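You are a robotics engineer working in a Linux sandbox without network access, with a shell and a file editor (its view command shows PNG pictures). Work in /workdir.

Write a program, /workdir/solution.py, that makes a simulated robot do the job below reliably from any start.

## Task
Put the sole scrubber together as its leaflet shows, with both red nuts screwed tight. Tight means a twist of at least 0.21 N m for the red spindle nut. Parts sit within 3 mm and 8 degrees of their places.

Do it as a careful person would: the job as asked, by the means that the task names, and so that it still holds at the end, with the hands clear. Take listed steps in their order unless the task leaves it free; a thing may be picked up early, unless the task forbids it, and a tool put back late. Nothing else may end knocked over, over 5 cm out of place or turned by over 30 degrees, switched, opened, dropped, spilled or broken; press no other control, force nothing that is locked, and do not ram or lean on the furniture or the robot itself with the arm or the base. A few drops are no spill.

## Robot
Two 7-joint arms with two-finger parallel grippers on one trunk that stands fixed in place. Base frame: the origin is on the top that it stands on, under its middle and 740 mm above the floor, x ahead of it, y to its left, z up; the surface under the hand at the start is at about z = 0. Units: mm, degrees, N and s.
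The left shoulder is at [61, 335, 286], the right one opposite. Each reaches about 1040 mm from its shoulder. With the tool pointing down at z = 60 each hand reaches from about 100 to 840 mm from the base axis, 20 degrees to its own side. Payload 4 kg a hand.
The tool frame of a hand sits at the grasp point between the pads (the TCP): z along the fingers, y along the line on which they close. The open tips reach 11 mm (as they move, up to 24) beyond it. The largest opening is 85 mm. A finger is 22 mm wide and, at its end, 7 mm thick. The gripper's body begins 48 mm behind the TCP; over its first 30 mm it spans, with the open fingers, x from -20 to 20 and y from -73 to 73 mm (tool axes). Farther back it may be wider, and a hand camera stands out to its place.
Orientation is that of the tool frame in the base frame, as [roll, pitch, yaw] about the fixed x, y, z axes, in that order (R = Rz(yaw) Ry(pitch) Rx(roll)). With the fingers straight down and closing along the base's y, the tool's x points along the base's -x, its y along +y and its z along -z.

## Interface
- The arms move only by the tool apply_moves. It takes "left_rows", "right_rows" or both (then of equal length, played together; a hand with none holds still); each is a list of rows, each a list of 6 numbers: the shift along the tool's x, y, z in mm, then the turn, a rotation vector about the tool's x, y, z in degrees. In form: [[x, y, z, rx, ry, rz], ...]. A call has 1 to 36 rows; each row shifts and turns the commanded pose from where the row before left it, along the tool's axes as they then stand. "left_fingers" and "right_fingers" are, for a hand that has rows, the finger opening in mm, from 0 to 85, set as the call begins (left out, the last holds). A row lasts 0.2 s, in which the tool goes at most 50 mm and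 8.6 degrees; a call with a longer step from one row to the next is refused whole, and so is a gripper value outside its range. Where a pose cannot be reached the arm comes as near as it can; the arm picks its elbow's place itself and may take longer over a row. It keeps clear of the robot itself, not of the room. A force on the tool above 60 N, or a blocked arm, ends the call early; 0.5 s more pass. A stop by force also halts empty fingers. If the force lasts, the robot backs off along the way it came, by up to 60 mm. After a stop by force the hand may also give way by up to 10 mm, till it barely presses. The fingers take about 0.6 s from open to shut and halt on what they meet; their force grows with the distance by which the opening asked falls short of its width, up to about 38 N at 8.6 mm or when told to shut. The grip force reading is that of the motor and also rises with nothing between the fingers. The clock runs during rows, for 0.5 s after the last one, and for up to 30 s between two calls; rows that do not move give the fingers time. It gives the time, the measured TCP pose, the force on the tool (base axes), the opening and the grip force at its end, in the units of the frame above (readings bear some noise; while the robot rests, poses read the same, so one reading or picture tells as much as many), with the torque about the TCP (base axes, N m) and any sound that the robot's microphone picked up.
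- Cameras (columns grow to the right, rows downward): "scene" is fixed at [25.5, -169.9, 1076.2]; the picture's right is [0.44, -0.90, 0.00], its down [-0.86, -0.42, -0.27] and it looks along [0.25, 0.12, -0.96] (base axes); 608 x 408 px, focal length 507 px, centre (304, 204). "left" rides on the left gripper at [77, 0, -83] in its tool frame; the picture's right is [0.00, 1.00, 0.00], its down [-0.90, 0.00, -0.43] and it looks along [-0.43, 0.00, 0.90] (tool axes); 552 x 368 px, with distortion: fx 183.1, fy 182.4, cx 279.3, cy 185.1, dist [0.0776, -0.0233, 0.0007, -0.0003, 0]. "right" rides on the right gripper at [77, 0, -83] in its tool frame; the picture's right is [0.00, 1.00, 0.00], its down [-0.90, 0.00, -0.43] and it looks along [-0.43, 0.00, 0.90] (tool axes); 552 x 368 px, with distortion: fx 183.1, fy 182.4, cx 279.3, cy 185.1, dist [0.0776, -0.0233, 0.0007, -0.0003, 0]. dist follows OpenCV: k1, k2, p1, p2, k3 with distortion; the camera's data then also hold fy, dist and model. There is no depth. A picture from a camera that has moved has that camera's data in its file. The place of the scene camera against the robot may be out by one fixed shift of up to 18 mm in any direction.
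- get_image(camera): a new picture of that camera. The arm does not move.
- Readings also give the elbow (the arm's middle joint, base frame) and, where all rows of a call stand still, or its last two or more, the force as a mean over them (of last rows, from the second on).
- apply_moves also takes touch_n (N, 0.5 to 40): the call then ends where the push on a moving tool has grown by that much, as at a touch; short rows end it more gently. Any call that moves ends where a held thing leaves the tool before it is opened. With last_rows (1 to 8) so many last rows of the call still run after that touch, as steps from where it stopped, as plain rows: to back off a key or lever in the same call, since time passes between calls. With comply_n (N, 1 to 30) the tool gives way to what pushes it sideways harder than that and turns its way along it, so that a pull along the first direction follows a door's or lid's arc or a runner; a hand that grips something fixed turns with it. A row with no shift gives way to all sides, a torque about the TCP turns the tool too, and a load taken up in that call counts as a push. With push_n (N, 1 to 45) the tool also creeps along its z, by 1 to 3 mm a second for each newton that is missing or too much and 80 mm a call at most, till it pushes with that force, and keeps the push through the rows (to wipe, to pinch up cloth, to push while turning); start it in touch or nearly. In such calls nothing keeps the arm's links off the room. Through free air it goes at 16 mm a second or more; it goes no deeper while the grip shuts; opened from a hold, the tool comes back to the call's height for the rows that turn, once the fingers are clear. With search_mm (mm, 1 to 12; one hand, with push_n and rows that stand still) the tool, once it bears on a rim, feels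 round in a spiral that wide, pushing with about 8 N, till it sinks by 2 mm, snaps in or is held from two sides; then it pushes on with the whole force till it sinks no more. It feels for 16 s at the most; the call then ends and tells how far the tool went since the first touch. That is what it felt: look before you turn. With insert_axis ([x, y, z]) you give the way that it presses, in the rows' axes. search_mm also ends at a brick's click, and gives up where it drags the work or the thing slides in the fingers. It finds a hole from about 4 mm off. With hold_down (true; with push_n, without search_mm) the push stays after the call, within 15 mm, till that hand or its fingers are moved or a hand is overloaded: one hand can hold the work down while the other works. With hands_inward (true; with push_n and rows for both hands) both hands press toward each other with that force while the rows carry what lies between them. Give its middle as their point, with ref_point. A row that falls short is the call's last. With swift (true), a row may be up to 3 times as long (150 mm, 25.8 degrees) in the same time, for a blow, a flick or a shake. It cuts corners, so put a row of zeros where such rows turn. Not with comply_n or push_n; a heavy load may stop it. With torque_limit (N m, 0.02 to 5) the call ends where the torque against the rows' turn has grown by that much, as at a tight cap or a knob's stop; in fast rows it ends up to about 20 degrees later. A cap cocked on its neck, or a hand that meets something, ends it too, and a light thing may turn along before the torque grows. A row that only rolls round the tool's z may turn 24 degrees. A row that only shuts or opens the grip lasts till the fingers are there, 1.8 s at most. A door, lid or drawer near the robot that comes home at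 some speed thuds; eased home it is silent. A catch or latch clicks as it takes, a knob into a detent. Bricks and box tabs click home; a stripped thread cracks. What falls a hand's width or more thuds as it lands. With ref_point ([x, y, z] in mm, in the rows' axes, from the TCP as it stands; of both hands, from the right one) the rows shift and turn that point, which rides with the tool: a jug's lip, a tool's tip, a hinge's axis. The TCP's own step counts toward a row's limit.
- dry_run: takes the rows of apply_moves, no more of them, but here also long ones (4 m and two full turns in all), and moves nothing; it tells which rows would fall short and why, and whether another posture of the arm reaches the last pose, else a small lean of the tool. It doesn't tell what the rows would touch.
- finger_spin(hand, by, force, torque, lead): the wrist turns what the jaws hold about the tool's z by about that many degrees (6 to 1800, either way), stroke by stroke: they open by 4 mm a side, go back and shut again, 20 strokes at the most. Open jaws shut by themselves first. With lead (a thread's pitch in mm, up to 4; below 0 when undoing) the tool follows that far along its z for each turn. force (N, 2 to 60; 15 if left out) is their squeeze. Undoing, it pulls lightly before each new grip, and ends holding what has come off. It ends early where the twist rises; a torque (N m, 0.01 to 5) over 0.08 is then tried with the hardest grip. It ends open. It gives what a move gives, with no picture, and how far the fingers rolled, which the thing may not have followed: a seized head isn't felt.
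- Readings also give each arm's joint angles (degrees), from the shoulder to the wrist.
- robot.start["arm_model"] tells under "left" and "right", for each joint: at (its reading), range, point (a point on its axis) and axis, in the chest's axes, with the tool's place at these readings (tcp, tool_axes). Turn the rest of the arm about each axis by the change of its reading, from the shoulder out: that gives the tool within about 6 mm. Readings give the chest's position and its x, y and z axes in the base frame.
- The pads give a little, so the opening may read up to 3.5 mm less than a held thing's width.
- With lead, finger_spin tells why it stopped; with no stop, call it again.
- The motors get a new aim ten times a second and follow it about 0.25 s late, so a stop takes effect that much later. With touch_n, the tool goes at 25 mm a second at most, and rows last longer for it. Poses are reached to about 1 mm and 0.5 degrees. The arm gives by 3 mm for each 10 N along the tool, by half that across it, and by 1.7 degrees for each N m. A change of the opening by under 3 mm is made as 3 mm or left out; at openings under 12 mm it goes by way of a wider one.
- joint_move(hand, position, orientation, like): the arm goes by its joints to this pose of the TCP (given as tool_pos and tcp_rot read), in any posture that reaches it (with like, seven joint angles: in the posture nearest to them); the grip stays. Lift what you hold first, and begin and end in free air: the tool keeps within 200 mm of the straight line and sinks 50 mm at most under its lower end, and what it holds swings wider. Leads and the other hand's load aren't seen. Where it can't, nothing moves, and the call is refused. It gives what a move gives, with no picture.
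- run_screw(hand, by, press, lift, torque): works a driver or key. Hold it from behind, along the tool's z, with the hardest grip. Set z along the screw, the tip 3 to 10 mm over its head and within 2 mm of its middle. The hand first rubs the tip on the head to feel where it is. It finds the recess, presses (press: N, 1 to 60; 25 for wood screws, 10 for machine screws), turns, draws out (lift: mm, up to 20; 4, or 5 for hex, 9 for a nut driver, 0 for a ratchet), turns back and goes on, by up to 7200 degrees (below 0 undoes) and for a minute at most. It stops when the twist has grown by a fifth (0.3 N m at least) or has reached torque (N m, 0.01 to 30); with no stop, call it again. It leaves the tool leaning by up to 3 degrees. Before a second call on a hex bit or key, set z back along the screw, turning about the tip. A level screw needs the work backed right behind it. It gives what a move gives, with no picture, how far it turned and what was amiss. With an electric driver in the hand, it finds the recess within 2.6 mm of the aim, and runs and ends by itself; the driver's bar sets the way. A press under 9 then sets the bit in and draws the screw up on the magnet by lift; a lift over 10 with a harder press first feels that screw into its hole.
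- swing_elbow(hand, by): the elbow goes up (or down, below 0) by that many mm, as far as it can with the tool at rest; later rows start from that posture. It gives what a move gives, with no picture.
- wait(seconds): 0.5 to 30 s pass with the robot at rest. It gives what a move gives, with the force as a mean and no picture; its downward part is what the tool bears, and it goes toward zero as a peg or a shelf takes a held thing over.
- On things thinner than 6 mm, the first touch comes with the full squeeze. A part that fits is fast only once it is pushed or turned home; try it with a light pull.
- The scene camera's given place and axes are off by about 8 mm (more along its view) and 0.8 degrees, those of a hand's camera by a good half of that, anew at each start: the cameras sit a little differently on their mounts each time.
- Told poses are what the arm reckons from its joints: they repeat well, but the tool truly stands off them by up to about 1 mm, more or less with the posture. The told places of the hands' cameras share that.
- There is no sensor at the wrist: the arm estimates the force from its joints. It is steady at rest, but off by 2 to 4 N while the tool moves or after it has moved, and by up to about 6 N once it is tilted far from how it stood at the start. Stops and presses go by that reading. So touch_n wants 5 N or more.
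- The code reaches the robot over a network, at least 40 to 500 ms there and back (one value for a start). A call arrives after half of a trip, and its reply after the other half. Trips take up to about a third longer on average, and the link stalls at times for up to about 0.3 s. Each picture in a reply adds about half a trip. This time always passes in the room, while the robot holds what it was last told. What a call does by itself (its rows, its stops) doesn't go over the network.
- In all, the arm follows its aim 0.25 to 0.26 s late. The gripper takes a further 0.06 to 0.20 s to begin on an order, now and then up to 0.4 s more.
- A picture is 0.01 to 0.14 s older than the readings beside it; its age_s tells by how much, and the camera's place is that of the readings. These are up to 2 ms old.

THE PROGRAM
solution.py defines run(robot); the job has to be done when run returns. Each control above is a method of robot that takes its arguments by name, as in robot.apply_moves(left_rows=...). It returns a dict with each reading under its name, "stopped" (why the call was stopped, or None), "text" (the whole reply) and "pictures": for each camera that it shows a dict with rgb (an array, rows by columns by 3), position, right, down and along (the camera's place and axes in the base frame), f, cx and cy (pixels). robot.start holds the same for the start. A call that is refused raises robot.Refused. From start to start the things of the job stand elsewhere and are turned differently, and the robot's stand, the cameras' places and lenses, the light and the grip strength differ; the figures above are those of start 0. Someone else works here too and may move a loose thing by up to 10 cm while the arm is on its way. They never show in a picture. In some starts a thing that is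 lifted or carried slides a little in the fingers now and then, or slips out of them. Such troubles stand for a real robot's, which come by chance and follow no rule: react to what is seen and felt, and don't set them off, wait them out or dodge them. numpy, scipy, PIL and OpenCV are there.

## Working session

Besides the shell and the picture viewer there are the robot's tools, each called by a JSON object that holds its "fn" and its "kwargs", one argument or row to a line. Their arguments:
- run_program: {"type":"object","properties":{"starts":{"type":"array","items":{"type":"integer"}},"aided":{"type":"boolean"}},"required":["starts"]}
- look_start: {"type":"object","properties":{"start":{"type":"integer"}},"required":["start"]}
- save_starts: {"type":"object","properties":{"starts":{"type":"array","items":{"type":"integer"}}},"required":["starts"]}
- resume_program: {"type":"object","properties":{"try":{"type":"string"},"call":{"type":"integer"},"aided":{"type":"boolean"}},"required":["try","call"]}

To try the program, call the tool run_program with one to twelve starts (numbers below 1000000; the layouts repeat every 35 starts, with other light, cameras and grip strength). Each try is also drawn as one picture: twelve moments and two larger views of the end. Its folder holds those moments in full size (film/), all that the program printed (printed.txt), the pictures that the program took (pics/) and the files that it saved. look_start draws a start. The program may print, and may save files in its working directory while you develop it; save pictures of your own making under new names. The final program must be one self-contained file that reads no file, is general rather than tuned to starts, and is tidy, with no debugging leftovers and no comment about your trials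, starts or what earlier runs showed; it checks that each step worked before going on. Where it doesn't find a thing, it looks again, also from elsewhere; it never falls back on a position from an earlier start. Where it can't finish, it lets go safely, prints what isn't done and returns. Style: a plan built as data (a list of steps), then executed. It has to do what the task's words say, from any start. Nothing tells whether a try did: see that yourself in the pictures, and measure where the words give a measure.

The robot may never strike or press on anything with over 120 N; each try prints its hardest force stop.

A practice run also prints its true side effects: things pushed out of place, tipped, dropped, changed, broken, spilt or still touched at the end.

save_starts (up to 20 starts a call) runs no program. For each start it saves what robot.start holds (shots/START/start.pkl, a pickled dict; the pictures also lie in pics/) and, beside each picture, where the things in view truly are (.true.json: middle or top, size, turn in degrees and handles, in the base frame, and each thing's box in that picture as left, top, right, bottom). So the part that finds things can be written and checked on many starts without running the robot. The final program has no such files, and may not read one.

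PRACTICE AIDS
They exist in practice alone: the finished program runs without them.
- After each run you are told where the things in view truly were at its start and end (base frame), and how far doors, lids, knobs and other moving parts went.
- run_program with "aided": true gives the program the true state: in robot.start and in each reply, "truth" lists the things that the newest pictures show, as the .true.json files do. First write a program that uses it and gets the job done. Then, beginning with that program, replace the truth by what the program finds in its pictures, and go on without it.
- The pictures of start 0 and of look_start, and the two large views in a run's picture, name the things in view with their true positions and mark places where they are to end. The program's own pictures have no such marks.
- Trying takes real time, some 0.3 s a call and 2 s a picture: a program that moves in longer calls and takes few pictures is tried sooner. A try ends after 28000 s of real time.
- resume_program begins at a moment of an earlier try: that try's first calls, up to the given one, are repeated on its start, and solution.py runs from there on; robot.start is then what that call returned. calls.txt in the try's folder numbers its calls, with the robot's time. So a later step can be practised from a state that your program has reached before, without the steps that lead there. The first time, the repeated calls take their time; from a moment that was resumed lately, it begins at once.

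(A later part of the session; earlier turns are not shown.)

{"fn": "run_program", "kwargs": {
  "starts": [70,71,72,73,74,75,76,77,78,79],
  "aided": true
}}

```text
start 70: the program ran to its end; ended at 898 s after 283 calls; force stops 0; side effects: none; picture: runs/038_start70/film.png
truly, at the start (base frame, mm): black brush ring middle [160.0, -18.0, 9.0], turned 155.0 degrees; blue brush ring middle [486.0, 230.0, 9.0], turned -63.0 degrees; white brush ring middle [392.0, 217.0, 9.0], turned -172.0 degrees; flange middle [310.0, 187.0, 5.0], turned 133.0 degrees; flange middle [213.0, 321.0, 5.0], turned 146.0 degrees; splash guard middle [421.0, 327.0, 31.0], turned 48.0 degrees; black brush ring middle [375.0, -239.0, 9.0], turned 120.0 degrees; blue brush ring middle [399.0, -371.0, 9.0], turned -150.0 degrees; white brush ring middle [293.0, -33.0, 9.0], turned 20.0 degrees; flange middle [265.0, -346.0, 5.0], turned 140.0 degrees; flange middle [277.0, -210.0, 5.0], turned -52.0 degrees; splash guard middle [525.0, -307.0, 31.0], turned 119.0 degrees; flat sole brush middle [175.0, 174.0, 16.0], turned 141.0 degrees; red spindle nut middle [292.0, 264.0, 7.0], turned 159.0 degrees; red spindle nut middle [263.0, -132.0, 7.0], turned 14.0 degrees; scrubber leaflet middle [630.0, -35.0, 133.0], turned -90.0 degrees
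truly, at the end (base frame, mm): black brush ring middle [160.0, -18.0, 9.0], turned 155.0 degrees; blue brush ring middle [486.0, 230.0, 9.0], turned -63.0 degrees; white brush ring middle [399.0, 196.0, 9.0], turned 178.0 degrees; flange middle [310.0, 187.0, 5.0], turned 133.0 degrees; flange middle [213.0, 321.0, 5.0], turned 146.0 degrees; splash guard middle [417.0, 287.0, 7.0], turned -140.0 degrees; black brush ring middle [375.0, -239.0, 9.0], turned 120.0 degrees; blue brush ring middle [399.0, -371.0, 9.0], turned -150.0 degrees; white brush ring middle [293.0, -33.0, 9.0], turned 20.0 degrees; flange middle [265.0, -346.0, 5.0], turned 140.0 degrees; flange middle [277.0, -210.0, 5.0], turned -52.0 degrees; splash guard middle [428.0, -155.0, 81.0], turned -90.0 degrees; flat sole brush middle [175.0, 174.0, 16.0], turned 141.0 degrees; red spindle nut middle [292.0, 264.0, 7.0], turned 159.0 degrees; red spindle nut middle [263.0, -132.0, 7.0], turned 14.0 degrees; worn stud middle [412.0, 420.0, 133.0], turned -90.0 degrees
Stopped, as there is no free way for the arm. Not done: [('mount', 'guard', 1), ('mount', 'nut', -1), ('mount', 'nut', 1)]

start 71: the program ran to its end; ended at 2163 s after 752 calls; force stops 0; side effects: none; picture: runs/038_start71/film.png
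truly, at the start (base frame, mm): black brush ring middle [411.0, 341.0, 9.0], turned -156.0 degrees; blue brush ring middle [520.0, 284.0, 9.0], turned -128.0 degrees; white brush ring middle [274.0, 167.0, 9.0], turned 42.0 degrees; flange middle [273.0, -83.0, 5.0], turned -71.0 degrees; flange middle [176.0, 213.0, 5.0], turned 143.0 degrees; splash guard middle [394.0, 219.0, 31.0], turned -46.0 degrees; black brush ring middle [597.0, -358.0, 9.0], turned -10.0 degrees; blue brush ring middle [357.0, -282.0, 9.0], turned -172.0 degrees; white brush ring middle [402.0, -403.0, 9.0], turned 93.0 degrees; flange middle [174.0, -130.0, 5.0], turned -111.0 degrees; flange middle [215.0, -14.0, 5.0], turned 107.0 degrees; splash guard middle [204.0, -239.0, 31.0], turned -101.0 degrees; flat sole brush middle [455.0, -278.0, 16.0], turned 152.0 degrees; red spindle nut middle [322.0, 247.0, 7.0], turned 178.0 degrees; red spindle nut middle [312.0, -358.0, 7.0], turned 71.0 degrees; scrubber leaflet middle [627.0, -25.0, 133.0], turned -89.0 degrees
truly, at the end (base frame, mm): black brush ring middle [410.0, 342.0, 9.0], turned -156.0 degrees; blue brush ring middle [520.0, 284.0, 9.0], turned -128.0 degrees; white brush ring middle [274.0, 167.0, 9.0], turned 42.0 degrees; flange middle [273.0, -83.0, 5.0], turned -71.0 degrees; flange middle [176.0, 213.0, 5.0], turned 143.0 degrees; splash guard middle [428.0, 115.0, 81.0], turned -90.0 degrees; black brush ring middle [597.0, -358.0, 9.0], turned -10.0 degrees; blue brush ring middle [357.0, -282.0, 9.0], turned -172.0 degrees; white brush ring middle [402.0, -403.0, 9.0], turned 93.0 degrees; flange middle [174.0, -130.0, 5.0], turned -111.0 degrees; flange middle [215.0, -14.0, 5.0], turned 107.0 degrees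; splash guard middle [427.0, -155.0, 81.0], turned -90.0 degrees; flat sole brush middle [455.0, -278.0, 16.0], turned 152.0 degrees; red spindle nut middle [428.0, 60.0, 142.0], turned 152.0 degrees; red spindle nut middle [428.0, -100.0, 142.0], turned -169.0 degrees
The sole scrubber is put together and both nuts are tight.

start 72: the program ran to its end; ended at 4015 s after 1278 calls; force stops 0; side effects: none; picture: runs/038_start72/film.png
truly, at the start (base frame, mm): black brush ring middle [117.0, 142.0, 9.0], turned 104.0 degrees; blue brush ring middle [326.0, 242.0, 9.0], turned -3.0 degrees; white brush ring middle [434.0, 320.0, 9.0], turned 105.0 degrees; flange middle [216.0, 59.0, 5.0], turned -108.0 degrees; flange middle [92.0, 47.0, 5.0], turned 37.0 degrees; splash guard middle [290.0, 368.0, 31.0], turned -2.0 degrees; black brush ring middle [413.0, -267.0, 9.0], turned 55.0 degrees; blue brush ring middle [356.0, -163.0, 9.0], turned 13.0 degrees; white brush ring middle [222.0, -188.0, 9.0], turned 164.0 degrees; flange middle [435.0, -166.0, 5.0], turned 92.0 degrees; flange middle [256.0, -325.0, 5.0], turned -77.0 degrees; splash guard middle [141.0, -61.0, 31.0], turned 140.0 degrees; flat sole brush middle [247.0, -96.0, 16.0], turned 77.0 degrees; red spindle nut middle [188.0, 144.0, 7.0], turned 41.0 degrees; red spindle nut middle [562.0, -257.0, 7.0], turned -156.0 degrees; scrubber leaflet middle [570.0, 28.0, 133.0], turned -91.0 degrees
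truly, at the end (base frame, mm): black brush ring middle [117.0, 142.0, 9.0], turned 104.0 degrees; blue brush ring middle [332.0, 241.0, 9.0], turned -4.0 degrees; white brush ring middle [434.0, 320.0, 9.0], turned 105.0 degrees; flange middle [216.0, 59.0, 5.0], turned -108.0 degrees; flange middle [92.0, 47.0, 5.0], turned 37.0 degrees; splash guard middle [378.0, 165.0, 81.0], turned 90.0 degrees; black brush ring middle [413.0, -267.0, 9.0], turned 55.0 degrees; blue brush ring middle [356.0, -163.0, 9.0], turned 13.0 degrees; white brush ring middle [222.0, -188.0, 9.0], turned 164.0 degrees; flange middle [435.0, -166.0, 5.0], turned 92.0 degrees; flange middle [256.0, -325.0, 5.0], turned -77.0 degrees; splash guard middle [378.0, -105.0, 81.0], turned 90.0 degrees; flat sole brush middle [247.0, -96.0, 16.0], turned 77.0 degrees; red spindle nut middle [378.0, -50.0, 142.0], turned -90.0 degrees; red spindle nut middle [378.0, 110.0, 142.0], turned 0.0 degrees
The sole scrubber is put together and both nuts are tight.

start 73: the program ran to its end; ended at 2182 s after 706 calls; force stops 0; side effects: none; picture: runs/038_start73/film.png
truly, at the start (base frame, mm): black brush ring middle [193.0, 122.0, 9.0], turned -175.0 degrees; blue brush ring middle [472.0, 205.0, 9.0], turned -176.0 degrees; white brush ring middle [475.0, 307.0, 9.0], turned 134.0 degrees; flange middle [272.0, -4.0, 5.0], turned -62.0 degrees; flange middle [383.0, 267.0, 5.0], turned -169.0 degrees; splash guard middle [271.0, 289.0, 31.0], turned 160.0 degrees; black brush ring middle [193.0, -370.0, 9.0], turned -159.0 degrees; blue brush ring middle [420.0, -365.0, 9.0], turned 15.0 degrees; white brush ring middle [244.0, -119.0, 9.0], turned 113.0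 degrees; flange middle [174.0, -282.0, 5.0], turned 68.0 degrees; flange middle [485.0, -230.0, 5.0], turned 86.0 degrees; splash guard middle [269.0, -224.0, 31.0], turned 80.0 degrees; flat sole brush middle [177.0, 12.0, 16.0], turned 25.0 degrees; red spindle nut middle [310.0, 143.0, 7.0], turned 49.0 degrees; red spindle nut middle [395.0, -291.0, 7.0], turned -98.0 degrees; scrubber leaflet middle [623.0, -36.0, 133.0], turned -90.0 degrees
truly, at the end (base frame, mm): black brush ring middle [193.0, 122.0, 9.0], turned -175.0 degrees; blue brush ring middle [472.0, 205.0, 9.0], turned -176.0 degrees; white brush ring middle [475.0, 307.0, 9.0], turned 134.0 degrees; flange middle [272.0, -4.0, 5.0], turned -62.0 degrees; flange middle [383.0, 267.0, 5.0], turned -169.0 degrees; splash guard middle [271.0, 289.0, 31.0], turned 160.0 degrees; black brush ring middle [193.0, -370.0, 9.0], turned -159.0 degrees; blue brush ring middle [420.0, -365.0, 9.0], turned 15.0 degrees; white brush ring middle [244.0, -119.0, 9.0], turned 113.0 degrees; flange middle [174.0, -282.0, 5.0], turned 68.0 degrees; flange middle [485.0, -230.0, 5.0], turned 86.0 degrees; splash guard middle [395.0, -289.0, 13.0], turned 120.0 degrees; flat sole brush middle [177.0, 12.0, 16.0], turned 25.0 degrees; red spindle nut middle [310.0, 143.0, 7.0], turned 49.0 degrees; red spindle nut middle [409.0, -313.0, 8.0], turned -101.0 degrees
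Stopped, as the fingers did not close well on the guard. Not done: [('mount', 'guard', -1), ('mount', 'guard', 1), ('mount', 'nut', -1), ('mount', 'nut', 1)]

start 74: the program ran to its end; ended at 3565 s after 1036 calls; force stops 0; side effects: none; picture: runs/038_start74/film.png
truly, at the start (base frame, mm): black brush ring middle [135.0, 185.0, 9.0], turned 12.0 degrees; blue brush ring middle [456.0, 372.0, 9.0], turned 5.0 degrees; white brush ring middle [244.0, 78.0, 9.0], turned 165.0 degrees; flange middle [308.0, 277.0, 5.0], turned -149.0 degrees; flange middle [507.0, 249.0, 5.0], turned -102.0 degrees; splash guard middle [113.0, 14.0, 31.0], turned -82.0 degrees; black brush ring middle [538.0, -295.0, 9.0], turned 47.0 degrees; blue brush ring middle [295.0, -215.0, 9.0], turned 122.0 degrees; white brush ring middle [479.0, -401.0, 9.0], turned -27.0 degrees; flange middle [305.0, -358.0, 5.0], turned -25.0 degrees; flange middle [171.0, -213.0, 5.0], turned 42.0 degrees; splash guard middle [299.0, -107.0, 31.0], turned 106.0 degrees; flat sole brush middle [209.0, -91.0, 16.0], turned 2.0 degrees; red spindle nut middle [164.0, 60.0, 7.0], turned -179.0 degrees; red spindle nut middle [181.0, -326.0, 7.0], turned -130.0 degrees; scrubber leaflet middle [631.0, -2.0, 133.0], turned -90.0 degrees
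truly, at the end (base frame, mm): black brush ring middle [135.0, 185.0, 9.0], turned 12.0 degrees; blue brush ring middle [456.0, 372.0, 9.0], turned 5.0 degrees; white brush ring middle [244.0, 78.0, 9.0], turned 165.0 degrees; flange middle [315.0, 279.0, 5.0], turned -138.0 degrees; flange middle [507.0, 249.0, 5.0], turned -102.0 degrees; splash guard middle [429.0, -155.0, 81.0], turned -90.0 degrees; black brush ring middle [538.0, -295.0, 9.0], turned 47.0 degrees; blue brush ring middle [296.0, -218.0, 9.0], turned 123.0 degrees; white brush ring middle [479.0, -401.0, 9.0], turned -27.0 degrees; flange middle [305.0, -358.0, 5.0], turned -25.0 degrees; flange middle [171.0, -213.0, 5.0], turned 42.0 degrees; splash guard middle [428.0, 114.0, 81.0], turned 90.0 degrees; flat sole brush middle [203.0, -92.0, 16.0], turned -3.0 degrees; red spindle nut middle [428.0, -100.0, 142.0], turned 179.0 degrees; red spindle nut middle [428.0, 60.0, 142.0], turned 62.0 degrees
The sole scrubber is put together and both nuts are tight.

start 75: the program ran to its end; ended at 2098 s after 736 calls; force stops 0; side effects: none; picture: runs/038_start75/film.png
truly, at the start (base frame, mm): black brush ring middle [182.0, 241.0, 9.0], turned -170.0 degrees; blue brush ring middle [484.0, 227.0, 9.0], turned -71.0 degrees; white brush ring middle [596.0, 267.0, 9.0], turned 70.0 degrees; flange middle [297.0, 103.0, 5.0], turned -16.0 degrees; flange middle [203.0, 149.0, 5.0], turned 117.0 degrees; splash guard middle [356.0, 211.0, 31.0], turned 108.0 degrees; black brush ring middle [424.0, -215.0, 9.0], turned 10.0 degrees; blue brush ring middle [508.0, -404.0, 9.0], turned 42.0 degrees; white brush ring middle [335.0, -290.0, 9.0], turned 76.0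 degrees; flange middle [226.0, -175.0, 5.0], turned -141.0 degrees; flange middle [438.0, -310.0, 5.0], turned -155.0 degrees; splash guard middle [146.0, -182.0, 31.0], turned 180.0 degrees; flat sole brush middle [245.0, -46.0, 16.0], turned -95.0 degrees; red spindle nut middle [281.0, 271.0, 7.0], turned -44.0 degrees; red spindle nut middle [406.0, -417.0, 7.0], turned 176.0 degrees; worn stud middle [360.0, 420.0, 133.0], turned -90.0 degrees
truly, at the end (base frame, mm): black brush ring middle [182.0, 241.0, 9.0], turned -170.0 degrees; blue brush ring middle [484.0, 228.0, 9.0], turned -71.0 degrees; white brush ring middle [596.0, 267.0, 9.0], turned 70.0 degrees; flange middle [297.0, 103.0, 5.0], turned -16.0 degrees; flange middle [203.0, 149.0, 5.0], turned 117.0 degrees; splash guard middle [427.0, -155.0, 81.0], turned -90.0 degrees; black brush ring middle [424.0, -215.0, 9.0], turned 10.0 degrees; blue brush ring middle [508.0, -404.0, 9.0], turned 42.0 degrees; white brush ring middle [335.0, -290.0, 9.0], turned 76.0 degrees; flange middle [226.0, -175.0, 5.0], turned -141.0 degrees; flange middle [438.0, -310.0, 5.0], turned -155.0 degrees; splash guard middle [428.0, 114.0, 81.0], turned -90.0 degrees; flat sole brush middle [245.0, -46.0, 16.0], turned -95.0 degrees; red spindle nut middle [428.0, 60.0, 142.0], turned -49.0 degrees; red spindle nut middle [428.0, -100.0, 142.0], turned 175.0 degrees
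The sole scrubber is put together and both nuts are tight.

start 76: the program ran to its end; ended at 2287 s after 791 calls; force stops 0; side effects: none; picture: runs/038_start76/film.png
truly, at the start (base frame, mm): black brush ring middle [142.0, 200.0, 9.0], turned 9.0 degrees; blue brush ring middle [451.0, 253.0, 9.0], turned 77.0 degrees; white brush ring middle [551.0, 278.0, 9.0], turned 104.0 degrees; flange middle [194.0, 89.0, 5.0], turned -67.0 degrees; flange middle [245.0, 160.0, 5.0], turned -104.0 degrees; splash guard middle [334.0, 235.0, 31.0], turned 149.0 degrees; black brush ring middle [257.0, -247.0, 9.0], turned -36.0 degrees; blue brush ring middle [383.0, -416.0, 9.0], turned -48.0 degrees; white brush ring middle [537.0, -329.0, 9.0], turned -17.0 degrees; flange middle [287.0, -44.0, 5.0], turned 81.0 degrees; flange middle [357.0, -308.0, 5.0], turned 57.0 degrees; splash guard middle [158.0, -187.0, 31.0], turned -136.0 degrees; flat sole brush middle [189.0, -12.0, 16.0], turned -19.0 degrees; red spindle nut middle [280.0, 45.0, 7.0], turned 165.0 degrees; red spindle nut middle [449.0, -220.0, 7.0], turned 104.0 degrees; worn stud middle [360.0, 420.0, 133.0], turned -90.0 degrees
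truly, at the end (base frame, mm): black brush ring middle [142.0, 200.0, 9.0], turned 9.0 degrees; blue brush ring middle [451.0, 253.0, 9.0], turned 77.0 degrees; white brush ring middle [551.0, 278.0, 9.0], turned 104.0 degrees; flange middle [194.0, 89.0, 5.0], turned -67.0 degrees; flange middle [245.0, 160.0, 5.0], turned -104.0 degrees; splash guard middle [428.0, -155.0, 81.0], turned 90.0 degrees; black brush ring middle [257.0, -247.0, 9.0], turned -36.0 degrees; blue brush ring middle [383.0, -416.0, 9.0], turned -48.0 degrees; white brush ring middle [537.0, -329.0, 9.0], turned -17.0 degrees; flange middle [326.0, -39.0, 5.0], turned 103.0 degrees; flange middle [361.0, -303.0, 5.0], turned 57.0 degrees; splash guard middle [429.0, 115.0, 81.0], turned 90.0 degrees; flat sole brush middle [168.0, -4.0, 16.0], turned -35.0 degrees; red spindle nut middle [428.0, -100.0, 142.0], turned 91.0 degrees; red spindle nut middle [428.0, 60.0, 142.0], turned 120.0 degrees
The sole scrubber is put together and both nuts are tight.

start 77: the program ran to its end; ended at 3759 s after 1238 calls; force stops 0; side effects: none; picture: runs/038_start77/film.png
truly, at the start (base frame, mm): black brush ring middle [567.0, 179.0, 9.0], turned -83.0 degrees; blue brush ring middle [359.0, 210.0, 9.0], turned -108.0 degrees; white brush ring middle [450.0, 164.0, 9.0], turned -82.0 degrees; flange middle [464.0, 290.0, 5.0], turned 86.0 degrees; flange middle [238.0, 182.0, 5.0], turned 101.0 degrees; splash guard middle [356.0, 83.0, 31.0], turned 139.0 degrees; black brush ring middle [535.0, -418.0, 9.0], turned 43.0 degrees; blue brush ring middle [213.0, -306.0, 9.0], turned 0.0 degrees; white brush ring middle [253.0, -54.0, 9.0], turned 8.0 degrees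; flange middle [188.0, -214.0, 5.0], turned 39.0 degrees; flange middle [150.0, -139.0, 5.0], turned -170.0 degrees; splash guard middle [348.0, -375.0, 31.0], turned 8.0 degrees; flat sole brush middle [212.0, 59.0, 16.0], turned 78.0 degrees; red spindle nut middle [175.0, 154.0, 7.0], turned -30.0 degrees; red spindle nut middle [276.0, -448.0, 7.0], turned -50.0 degrees; worn stud middle [360.0, 320.0, 133.0], turned -90.0 degrees
truly, at the end (base frame, mm): black brush ring middle [567.0, 179.0, 9.0], turned -83.0 degrees; blue brush ring middle [359.0, 210.0, 9.0], turned -108.0 degrees; white brush ring middle [450.0, 164.0, 9.0], turned -82.0 degrees; flange middle [464.0, 290.0, 5.0], turned 86.0 degrees; flange middle [238.0, 182.0, 5.0], turned 101.0 degrees; splash guard middle [428.0, -256.0, 81.0], turned -90.0 degrees; black brush ring middle [535.0, -418.0, 9.0], turned 43.0 degrees; blue brush ring middle [213.0, -306.0, 9.0], turned 0.0 degrees; white brush ring middle [253.0, -54.0, 9.0], turned 8.0 degrees; flange middle [188.0, -214.0, 5.0], turned 39.0 degrees; flange middle [150.0, -139.0, 5.0], turned -170.0 degrees; splash guard middle [428.0, 15.0, 81.0], turned -90.0 degrees; flat sole brush middle [212.0, 59.0, 16.0], turned 78.0 degrees; red spindle nut middle [428.0, -200.0, 142.0], turned 150.0 degrees; red spindle nut middle [428.0, -40.0, 142.0], turned 145.0 degrees
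The sole scrubber is put together and both nuts are tight.

start 78: the program ran to its end; ended at 1248 s after 472 calls; force stops 0; side effects: none; picture: runs/038_start78/film.png
truly, at the start (base frame, mm): black brush ring middle [281.0, 151.0, 9.0], turned -160.0 degrees; blue brush ring middle [417.0, 260.0, 9.0], turned -51.0 degrees; white brush ring middle [142.0, 73.0, 9.0], turned -106.0 degrees; flange middle [194.0, -247.0, 5.0], turned 165.0 degrees; flange middle [205.0, -173.0, 5.0], turned 116.0 degrees; splash guard middle [424.0, 76.0, 31.0], turned 61.0 degrees; black brush ring middle [423.0, -408.0, 9.0], turned -23.0 degrees; blue brush ring middle [183.0, -350.0, 9.0], turned -55.0 degrees; white brush ring middle [527.0, -447.0, 9.0], turned -40.0 degrees; flange middle [276.0, -324.0, 5.0], turned 137.0 degrees; flange middle [85.0, -484.0, 5.0], turned -160.0 degrees; splash guard middle [306.0, -432.0, 31.0], turned -7.0 degrees; flat sole brush middle [199.0, -57.0, 16.0], turned -26.0 degrees; red spindle nut middle [311.0, 53.0, 7.0], turned -170.0 degrees; scrubber leaflet middle [582.0, -170.0, 133.0], turned -90.0 degrees; worn stud middle [362.0, 270.0, 133.0], turned -90.0 degrees
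truly, at the end (base frame, mm): black brush ring middle [281.0, 151.0, 9.0], turned -160.0 degrees; blue brush ring middle [417.0, 260.0, 9.0], turned -51.0 degrees; white brush ring middle [142.0, 73.0, 9.0], turned -106.0 degrees; flange middle [194.0, -247.0, 5.0], turned 165.0 degrees; flange middle [205.0, -173.0, 5.0], turned 116.0 degrees; splash guard middle [379.0, -35.0, 81.0], turned 90.0 degrees; black brush ring middle [423.0, -408.0, 9.0], turned -23.0 degrees; blue brush ring middle [186.0, -359.0, 9.0], turned -56.0 degrees; white brush ring middle [527.0, -447.0, 9.0], turned -40.0 degrees; flange middle [276.0, -324.0, 5.0], turned 137.0 degrees; splash guard middle [378.0, -305.0, 81.0], turned 90.0 degrees; flat sole brush middle [199.0, -57.0, 16.0], turned -26.0 degrees; red spindle nut middle [378.0, -250.0, 142.0], turned 15.0 degrees; red spindle nut middle [378.0, -90.0, 142.0], turned 71.0 degrees
The sole scrubber is put together and both nuts are tight.

start 79: the program ran to its end; ended at 2897 s after 959 calls; force stops 0; side effects: none; picture: runs/038_start79/film.png
truly, at the start (base frame, mm): black brush ring middle [394.0, 141.0, 9.0], turned 82.0 degrees; blue brush ring middle [484.0, 136.0, 9.0], turned -87.0 degrees; white brush ring middle [562.0, 233.0, 9.0], turned -51.0 degrees; flange middle [421.0, 235.0, 5.0], turned -116.0 degrees; flange middle [186.0, 232.0, 5.0], turned -59.0 degrees; splash guard middle [311.0, 245.0, 31.0], turned -165.0 degrees; black brush ring middle [265.0, -339.0, 9.0], turned 180.0 degrees; blue brush ring middle [583.0, -354.0, 9.0], turned -125.0 degrees; white brush ring middle [252.0, -145.0, 9.0], turned -109.0 degrees; flange middle [166.0, -144.0, 5.0],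 turned 93.0 degrees; flange middle [315.0, -415.0, 5.0], turned 160.0 degrees; splash guard middle [107.0, -210.0, 31.0], turned -80.0 degrees; flat sole brush middle [261.0, 31.0, 16.0], turned 95.0 degrees; red spindle nut middle [250.0, 160.0, 7.0], turned -98.0 degrees; red spindle nut middle [450.0, -431.0, 7.0], turned -86.0 degrees; worn stud middle [412.0, 370.0, 133.0], turned -90.0 degrees
truly, at the end (base frame, mm): black brush ring middle [394.0, 141.0, 9.0], turned 82.0 degrees; blue brush ring middle [484.0, 136.0, 9.0], turned -87.0 degrees; white brush ring middle [562.0, 233.0, 9.0], turned -51.0 degrees; flange middle [421.0, 235.0, 5.0], turned -116.0 degrees; flange middle [186.0, 232.0, 5.0], turned -59.0 degrees; splash guard middle [428.0, 65.0, 81.0], turned 90.0 degrees; black brush ring middle [265.0, -339.0, 9.0], turned 180.0 degrees; blue brush ring middle [583.0, -354.0, 9.0], turned -125.0 degrees; white brush ring middle [252.0, -145.0, 9.0], turned -109.0 degrees; flange middle [166.0, -144.0, 5.0], turned 93.0 degrees; flange middle [315.0, -415.0, 5.0], turned 161.0 degrees; splash guard middle [428.0, -205.0, 81.0], turned 90.0 degrees; flat sole brush middle [262.0, 30.0, 16.0], turned 95.0 degrees; red spindle nut middle [428.0, -150.0, 142.0], turned -124.0 degrees; red spindle nut middle [428.0, 10.0, 142.0], turned 154.0 degrees
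The sole scrubber is put together and both nuts are tight.
```

```bash
cd /workdir; cat > dev/dig2.sh <<'E'
#!/bin/sh
for d in "$@"; do echo "=== $d"; grep -E "DROP|DRAG|found|SETBACK|STOP stopped|^pick|REFUSED|^== " $d/log.txt | grep -v "slipped out" | sed 's/array//g; s/  */ /g; s/stopped.*hand)//; s/; the comm.*//' | awk '/^==/{k=$4 $5 $6; if(k==l)next; l=k} {print}' | cut -c1-${W:-150} | awk '{k=$0; gsub(/[0-9]/,"",k); if(k!=p)print; p=k}' | head -${N:-30}; done
E
chmod +x dev/dig2.sh; dev/dig2.sh runs/038_start70 runs/038_start73; for s in runs/038_start*; do echo "$s drops $(grep -c DROP $s/log.txt) drags $(grep -c DRAG $s/log.txt) picks $(grep -c ^pick $s/log.txt) setbacks $(grep SETBACK $s/log.txt | sed 's/.*SETBACK in//' | sort | uniq -c | tr -s ' \n' ' ')"; done
```

```text
=== runs/038_start70
== #64 t=133.7 mount guard -1
pick left [422. 327. 0.] up [0. 0. 1.] axis 1 yaw 319 lean 10 spare 16.0 gap 16.8
#79 DROP guard [424. 282. 275.] [ -4. -69. 0.]
#117 found (([375.68, 285.4 , 31. ]), ([0., 0., 1.]), ([ 0.63, -0.77, 0. ])) truth ([376.0, 285.0, 31.0], 39.0, 0)
pick right [ 524. -306. 0.] up [0. 0. 1.] axis 1 yaw 29 lean 0 spare 16.0 gap 36.9
== #145 t=421.2 mount guard 1
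pick left [376. 285. 0.] up [0. 0. 1.] axis 1 yaw 129 lean 0 spare 16.0 gap 24.7
#162 DROP guard [382. 264. 219.] [ 51. -108. 0.]
#193 found (([406.77, 302.29, 6.79]), ([ 0. , 0.99, -0.14]), ([-0.54, 0.84, 0. ])) truth ([407.0, 302.0, 7.0], -148.0, 99)
pick left [381. 286. 11.] up [ 0. 1. -0.1] axis 2 yaw 303 lean 40 spare 16.0 gap 39.2
#204 t=592.4 apply_moves STOP : the held thing left the tool
#237 found (([465.08, 318.43, 6.79]), ([-0. , 0.99, -0.14]), ([ 0.69, -0.73, -0. ])) truth ([465.0, 318.0, 7.0], -137.0, 99)
#237 DRAG guard [465.08 318.43 6.79] left [ 0. 0. -1.] [-51.96 -30. 0. ]
#269 found (([414.38, 289.75, 6.79]), ([-0. , 0.99, -0.14]), ([ 0.65, -0.76, -0. ])) truth ([414.0, 290.0, 7.0], -140.0, 99)
pick left [438. 310. 11.] up [-0. 1. -0.1] axis 2 yaw 130 lean -20 spare 16.0 gap 43.8
!! #280 t=848.5 SETBACK in route: there is no free way for the arm
=== runs/038_start73
== #64 t=130.1 mount guard -1
pick left [ 269. -225. 0.] up [0. 0. 1.] axis 1 yaw 170 lean 0 spare 16.0 gap 68.0
#79 DROP guard [ 376. -178. 235.] [ 63. -42. 0.]
#115 found (([ 394.34, -286.34, 15.11]), ([-0. , 0.99, -0.14]), ([-0.87, -0.49, -0. ])) truth ([395.0, -288.0, 14.0], 120.0, 80)
pick right [ 409. -313. 19.] up [-0. 1. -0.1] axis 2 yaw 209 lean -20 spare 16.0 gap 6.1
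!! #124 t=330.3 SETBACK in take: the fingers did not close well on the guard
#158 found (([ 394.33, -286.38, 17.74]), ([-0. , 0.99, -0.14]), ([-0.87, -0.49, -0. ])) truth ([395.0, -288.0, 14.0], 120.0, 80)
pick left [ 410. -313. 22.] up [-0. 1. -0.1] axis 2 yaw 210 lean -20 spare 16.0 gap 8.7
!! #171 t=480.2 SETBACK in take: the fingers did not close well on the guard
#208 found (([ 394.6 , -286.47, 18.26]), ([-0. , 0.99, -0.14]), ([-0.87, -0.49, -0. ])) truth ([395.0, -288.0, 14.0], 120.0, 80)
#208 DRAG guard [ 394.6 -286.47 18.26] right [ 0. 0. -1.] [-103.92 60. 0. ]
#238 found (([ 393.89, -286.43, 16.04]), ([-0. , 0.99, -0.14]), ([-0.87, -0.49, -0. ])) truth ([395.0, -288.0, 13.0], 120.0, 82)
pick right [ 409. -313. 20.] up [-0. 1. -0.1] axis 2 yaw 210 lean -20 spare 16.0 gap 7.0
!! #247 t=735.0 SETBACK in take: the fingers did not close well on the guard
#281 found (([ 394.27, -286.29, 17.81]), ([ 0. , 0.99, -0.14]), ([-0.87, -0.49, 0. ])) truth ([395.0, -288.0, 13.0], 120.0, 82)
pick left [ 409. -313. 22.] up [ 0. 1. -0.1] axis 2 yaw 210 lean -20 spare 16.0 gap 8.8
!! #294 t=883.6 SETBACK in take: the fingers did not close well on the guard
#331 found (([ 394.35, -286.37, 17.54]), ([ 0. , 0.99, -0.14]), ([-0.87, -0.49, 0. ])) truth ([395.0, -288.0, 13.0], 120.0, 82)
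pick left [ 409. -313. 22.] up [ 0. 1. -0.1] axis 2 yaw 29 lean -20 spare 16.0 gap 8.5
!! #344 t=1034.6 SETBACK in take: the fingers did not close well on the guard
#381 found (([ 394.34, -286.31, 17.38]), ([-0. , 0.99, -0.14]), ([-0.87, -0.49, -0. ])) truth ([395.0, -288.0, 13.0], 120.0, 82)
#381 DRAG guard [ 394.34 -286.31 17.38] left [ 0.09 -0.15 -0.98] [-115.91 31.06 0. ]
#416 found (([ 393.65, -286.45, 15.94]), ([ 0. , 0.99, -0.14]), ([-0.87, -0.49, 0. ])) truth ([395.0, -288.0, 13.0], 120.0, 82)
pick right [ 409. -313. 20.] up [ 0. 1. -0.1] axis 2 yaw 209 lean -20 spare 16.0 gap 6.9
!! #425 t=1291.9 SETBACK in take: the fingers did not close well on the guard
#459 found (([ 394.28, -286.3 , 17.47]), ([ 0. , 0.99, -0.14]), ([-0.87, -0.49, 0. ])) truth ([395.0, -288.0, 13.0], 120.0, 82)
pick left [ 409. -313. 22.] up [ 0. 1. -0.1] axis 2 yaw 209 lean -20 spare 16.0 gap 8.4
!! #472 t=1443.8 SETBACK in take: the fingers did not close well on the guard
#509 found (([ 394.03, -286.06, 17.63]), ([ 0. , 0.99, -0.14]), ([-0.87, -0.49, 0. ])) truth ([395.0, -288.0, 13.0], 120.0, 82)
pick left [ 409. -313. 22.] up [ 0. 1. -0.1] axis 2 yaw 30 lean -20 spare 16.0 gap 8.6
runs/038_start70 drops 2 drags 1 picks 5 setbacks  2 mount: the guard has slipped out of the fingers 1 pick: the guard has slipped out of the fingers 34 route: there is no free way for the arm 
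runs/038_start71 drops 4 drags 1 picks 16 setbacks  2 mount: the guard has slipped out of the fingers 2 mount: the nut has slipped out of the fingers 1 pick: the fingers met something on their way to the nut 1 pick: the tool did not arrive: stopped in row 1 (right hand): the force on the tool changed by as much as was asked; the commanded pose now lies on the row's line, as far along as the tool got 1 recover: the tool did not arrive: stopped in row 2 (right hand): the force on the tool changed by as much as was asked; the commanded pose now lies on the row's line, as far along as the tool got 1 route: there is no free way for the arm 1 take: the fingers did not close well on the nut 
runs/038_start72 drops 4 drags 2 picks 28 setbacks  2 mount: the guard has slipped out of the fingers 2 mount: the nut has slipped out of the fingers 1 mount: the nut is not in its seat 1 pick: the fingers met something on their way to the guard 1 pick: the fingers met something on their way to the nut 1 pick: the guard has slipped out of the fingers 1 pick: the tool did not arrive: stopped in row 2 (left hand): the force on the tool changed by as much as was asked; the commanded pose now lies on the row's line, as far along as the tool got 1 set_down: the guard has slipped out of the fingers 3 take: the fingers did not close well on the guard 
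runs/038_start73 drops 1 drags 3 picks 12 setbacks  1 mount: the guard has slipped out of the fingers 11 take: the fingers did not close well on the guard 
runs/038_start74 drops 4 drags 1 picks 22 setbacks  2 mount: the guard has slipped out of the fingers 2 mount: the nut has slipped out of the fingers 2 pick: the guard was not seen where it lay 3 take: the fingers did not close well on the guard 
runs/038_start75 drops 4 drags 0 picks 16 setbacks  2 mount: the guard has slipped out of the fingers 2 mount: the nut has slipped out of the fingers 
runs/038_start76 drops 4 drags 0 picks 18 setbacks  2 mount: the guard has slipped out of the fingers 2 mount: the nut has slipped out of the fingers 1 pick: the tool did not arrive: stopped in row 2 (right hand): the force on the tool changed by as much as was asked; the commanded pose now lies on the row's line, as far along as the tool got 
runs/038_start77 drops 4 drags 1 picks 23 setbacks  2 mount: the guard has slipped out of the fingers 2 mount: the nut has slipped out of the fingers 1 pick: the tool did not arrive: stopped in row 1 (right hand): the force on the tool changed by as much as was asked; the commanded pose now lies on the row's line, as far along as the tool got 1 recover: the tool did not arrive: stopped in row 1 (right hand): the force on the tool changed by as much as was asked; the commanded pose now lies on the row's line, as far along as the tool got 4 travel: the arm did not arrive: 1 travel: the guard has slipped out of the fingers 2 travel: the nut has slipped out of the fingers 
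runs/038_start78 drops 4 drags 0 picks 10 setbacks  2 mount: the guard has slipped out of the fingers 2 mount: the nut has slipped out of the fingers 
runs/038_start79 drops 4 drags 0 picks 17 setbacks  1 mount: no nut was found 2 mount: the guard has slipped out of the fingers 2 mount: the nut has slipped out of the fingers 13 route: there is no free way for the arm 1 travel: the guard has slipped out of the fingers 
```

```bash
cd /workdir && python dev/calls.py 038_start73 215 220 guard | sed 's/stopped.*got//' | cut -c1-200; python dev/calls.py 038_start70 200 204 guard | sed 's/stopped.*got//'| cut -c1-200;  python dev/calls.py 038_start70 274 281 guard | cut -c1-200; tail -3 runs/038_start70/log.txt | cut -c1-150; N=50 dev/dig2.sh runs/038_start72 | head -60
```

```text
215 t=629.1 apply r 2 {'touch_n': 20} p [ 394.8 -287.1   68.9] r [-180.    0.    0.] w 0.0 g 26.3 F [ 2.3 -0.5  1.4]   [([395.0, -288.0, 13.0], 120.0, 82)]
216 t=630.8 apply r 1 {'touch_n': 20} p [ 394.9 -286.9   93.6] r [-180.    0.    0.] w 0.0 g 26.8 F [0.8 0.1 1.1]   [([395.0, -288.0, 13.0], 120.0, 82)]
217 t=636.0 apply r 4 {'touch_n': 20} p [ 394.1 -286.6  206.3] r [-180.    0.    0.] w 0.0 g 26.5 F [-0.4  0.6  0.6]   [([395.0, -288.0, 13.0], 120.0, 82)]
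218 t=637.6 apply r 1 {'right_fingers': 85.0} p [ 394.2 -286.7  206.1] r [-180.    0.   -0.] w 85.2 g 0.0 F [-0.2  1.6  1.6]   [([395.0, -288.0, 13.0], 120.0, 82)]
219 t=642.8 joint r   p [ 383.7 -272.5  203.8] r [-180.    0.   90.] w 85.2 g 0.0 F [1.7 0.8 1.5] q [  8.  10.  -2. 116.   1.  54.  79.]  [([395.0, -288.0, 13.0], 120.0, 82)]
220 t=648.0 joint r   p [ 372.7 -256.8  200. ] r [180.   0. 180.] w 85.2 g 0.1 F [-0.3 -1.4  1.5] q [ 10.  10.  -3. 118.   1.  52. 166.]  [([395.0, -288.0, 13.0], 120.0, 82)]
200 t=581.8 apply l 11 {'touch_n': 8} p [393.7 283.4  38.7] r [-170.  -40.  116.] w 30.8 g 0.0 F [-1.  -1.5  1.6]   [([407.0, 302.0, 7.0], -148.0, 99)]
201 t=583.1 apply l 1 {'left_fingers': 3.0} p [393.6 283.5  38.7] r [-170.  -40.  116.] w 15.9 g 27.9 F [-1.  -1.6  1.9]   [([405.0, 301.0, 7.0], -148.0, 96)]
202 t=584.6 apply l 1 {'touch_n': 20} p [398.9 277.5  48. ] r [-170.  -40.  116.] w 15.9 g 27.5 F [-2.2 -0.1  1.1]   [([410.0, 295.0, 17.0], -147.0, 96)]
203 t=586.7 apply l 2 {'touch_n': 20} p [423.7 277.6  72.8] r [-170.  -40.  116.] w 15.9 g 27.5 F [ 0.2 -0.4  0. ]   [([435.0, 295.0, 41.0], -147.0, 96)]
204 t=592.4 apply l 6 {'touch_n': 20} p [423.8 277.8 199.2] r [-170.  -40.  116.] w 3.2 g 0.0 F [-1.6 -0.5  1. ]  stopped in row 5 (left hand): the held thing left the tool; the comman [([463.0, 316.0
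274 t=832.2 apply l 3 {'touch_n': 12, 'left_fingers': 31.0} p [437.9 283.4 109.9] r [-172.   20.  -47.] w 30.8 g 0.0 F [-0.1  0.4  2.6]   [([414.0, 290.0, 7.0], -140.0, 99)]
275 t=833.9 apply l 1 {'touch_n': 12, 'left_fingers': 31.0} p [437.6 283.4  85.3] r [-172.   20.  -47.] w 30.8 g 0.1 F [-1.8 -0.2  3. ]   [([414.0, 290.0, 7.0], -140.0, 99)]
276 t=836.8 apply l 11 {'touch_n': 8} p [431.4 301.1  39.5] r [-172.   20.  -47.] w 30.8 g 0.0 F [-1.9 -0.7  1.5]   [([414.0, 290.0, 7.0], -140.0, 99)]
277 t=837.9 apply l 1 {'left_fingers': 3.0} p [431.4 301.1  39.3] r [-172.   20.  -47.] w 15.9 g 28.1 F [-0.8 -0.8  2.3]   [([415.0, 291.0, 8.0], -141.0, 96)]
278 t=839.2 apply l 1 {'touch_n': 20} p [432.9 296.6  50.6] r [-172.   20.  -47.] w 15.9 g 27.9 F [-0.6  0.7  1.1]   [([417.0, 286.0, 19.0], -141.0, 96)]
279 t=840.9 apply l 1 {'touch_n': 20} p [432.8 297.1  75.5] r [-172.   20.  -47.] w 15.9 g 27.6 F [-0.8 -0.4  0.7]   [([417.0, 286.0, 44.0], -141.0, 96)]
280 t=848.5 apply l 6 {'touch_n': 20} p [432.8 297.3 249.2] r [-172.   20.  -47.] w 15.9 g 28.1 F [-1.5  0.4  0.8]   [([418.0, 287.0, 212.0], -155.0, 99)]
281 t=887.9 apply l 32 {'touch_n': 6} p [432.4 297.1  43.3] r [-172.   20.  -47.] w 15.9 g 27.9 F [-1.1  0.1  3. ]  stopped in row 28 (left hand): the force on the tool changed by as muc [([417.0, 287
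#280 set_down
!! #280 t=848.5 SETBACK in route: there is no free way for the arm
FAILED park (<<run_path>.Hand object at 0x7f91a05aec10>,) there is no free way for the arm
=== runs/038_start72
== #64 t=136.3 mount guard -1
pick left [141. -61. 0.] up [0. 0. 1.] axis 1 yaw 50 lean 0 spare 16.0 gap 25.4
#78 DROP guard [171. -67. 219.] [21. -1. 0.]
#112 found (([111.88, -14.39, 6.79]), ([-0. , 0.99, -0.14]), ([ 0.64, 0.77, -0. ])) truth ([110.0, -12.0, 7.0], -41.0, 99)
pick left [88. 5. 11.] up [-0. 1. -0.1] axis 2 yaw 230 lean -20 spare 16.0 gap 7.6
!! #121 t=325.5 SETBACK in take: the fingers did not close well on the guard
#151 found (([109.59, -12.62, 6.79]), ([ 0. , 0.99, -0.14]), ([-0.64, -0.77, 0. ])) truth ([110.0, -12.0, 7.0], -41.0, 99)
pick right [133. -32. 11.] up [ 0. 1. -0.1] axis 2 yaw 50 lean 40 spare 16.0 gap 35.1
#199 found (([164.71, -2.52, 45. ]), ([-1., 0., 0.]), ([ 0., -0., -1.])) truth ([165.0, -3.0, 45.0], -119.0, 90)
pick right [138. 12. 45.] up [-1. 0. 0.] axis 1 yaw 331 lean 40 spare 16.0 gap 40.1
#241 found (([ 359.82, -359.81, 31. ]), ([0., 0., 1.]), ([-1. , 0.01, 0. ])) truth ([360.0, -360.0, 31.0], 90.0, 0)
pick right [ 360. -360. 0.] up [0. 0. 1.] axis 1 yaw 180 lean 0 spare 16.0 gap 18.7
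== #263 t=790.4 mount guard 1
pick right [290. 368. 0.] up [0. 0. 1.] axis 1 yaw 269 lean 10 spare 16.0 gap 17.9
#276 t=814.6 apply_moves STOP : the held thing left the tool
#311 found (([284.94, 360.16, 31. ]), ([0., 0., 1.]), ([-0.05, -1. , 0. ])) truth ([285.0, 360.0, 31.0], -3.0, 0)
pick right [285. 360. 0.] up [0. 0. 1.] axis 1 yaw 87 lean -10 spare 16.0 gap 34.7
#329 DROP guard [306. 278. 226.] [ 47. -26. 0.]
#363 found (([222.78, 326.12, 6.79]), ([-0. , 0.99, -0.14]), ([ 0.24, -0.97, -0. ])) truth ([222.0, 326.0, 7.0], -166.0, 99)
pick left [253. 334. 11.] up [-0. 1. -0.1] axis 2 yaw 104 lean -40 spare 16.0 gap 14.0
#411 found (([ 355.8, -358.6, 45. ]), ([-1., 0., 0.]), ([-0., 0., -1.])) truth ([355.0, -358.0, 45.0], 60.0, 90)
pick left [ 383. -374. 45.] up [-1. 0. 0.] axis 1 yaw 150 lean 40 spare 16.0 gap 11.6
!! #422 t=1284.4 SETBACK in pick: the tool did not arrive: : the force on the tool changed by as much as was asked
pick left [ 383. -374. 45.] up [-1. 0. 0.] axis 1 yaw 330 lean -30 spare 16.0 gap 30.1
!! #435 t=1319.2 SETBACK in take: the fingers did not close well on the guard
#473 found (([ 334.62, -381.41, 6.79]), ([ 0. , 0.99, -0.14]), ([-0.55, -0.83, 0. ])) truth ([334.0, -381.0, 7.0], 147.0, 99)
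pick right [ 360. -398. 11.] up [ 0. 1. -0.1] axis 2 yaw 236 lean -30 spare 16.0 gap 30.1
#519 found (([196.67, 275.6 , 45. ]), ([-1., 0., 0.]), ([-0., -0., -1.])) truth ([196.0, 275.0, 45.0], -29.0, 90)
pick right [212. 303. 45.] up [-1. 0. 0.] axis 1 yaw 60 lean -20 spare 16.0 gap 13.7
!! #530 t=1624.8 SETBACK in pick: the fingers met something on their way to the guard
pick right [212. 303. 45.] up [-1. 0. 0.] axis 1 yaw 60 lean -20 spare 16.0 gap 13.7
!! #542 t=1651.2 SETBACK in take: the fingers did not close well on the guard
#576 found (([150.12, 295.07, 6.79]), ([-0. , 0.99, -0.14]), ([ 0.93, -0.37, -0. ])) truth ([150.0, 295.0, 7.0], -112.0, 99)
pick right [161. 324. 11.] up [-0. 1. -0.1] axis 2 yaw 338 lean 40 spare 16.0 gap 19.9
#625 found (([204.37, 283. , 45. ]), ([-1., 0., 0.]), ([ 0., 0., -1.])) truth ([205.0, 283.0, 45.0], -61.0, 90)
pick left [177. 268. 45.] up [-1. 0. 0.] axis 1 yaw 208 lean -30 spare 16.0 gap 22.7
#641 t=1971.0 apply_moves STOP : the held thing left the tool
#677 found (([ 361.08, -359.42, 31. ]), ([0., 0., 1.]), ([-0.49, -0.87, 0. ])) truth ([361.0, -359.0, 31.0], 150.0, 0)
pick right [ 361. -359. 0.] up [0. 0. 1.] axis 1 yaw 240 lean 0 spare 16.0 gap 22.6
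== #708 t=2165.8 mount nut -1
pick right [188. 143. 0.] up [0. 0. 1.] axis None yaw 230 lean 0 spare 16.0 gap 15.2
#723 DROP nut [189. 144. 179.] [ 71. -87. 0.]
#759 found (([60.02, 86.91, 7. ]), ([-0., 0., -1.]), ([-0.63, 0.78, -0. ])) truth ([61.0, 87.0, 7.0], -169.0, 180)
pick left [60. 87. 14.] up [-0. 0. -1.] axis None yaw 165 lean -40 spare 16.0 gap 10.3
#805 found (([ 324.59, -235.63, 15. ]), ([-1., 0., 0.]), ([ 0., -0., -1.])) truth ([324.0, -236.0, 15.0], -120.0, 90)
pick right [ 318. -232. 15.] up [-1. 0. 0.] axis 1 yaw 151 lean -40 spare 16.0 gap 20.1
#845 found (([ 476.72, -360.87, 7. ]), ([0., 0., 1.]), ([-0.71, -0.71, 0. ])) truth ([476.0, -361.0, 7.0], -134.0, 0)
pick right [ 477. -361. 0.] up [0. 0. 1.] axis None yaw 175 lean 0 spare 16.0 gap 14.4
== #868 t=2685.7 mount nut 1
pick right [ 562. -258. 0.] up [0. 0. 1.] axis None yaw 125 lean 0 spare 16.0 gap 15.8
```

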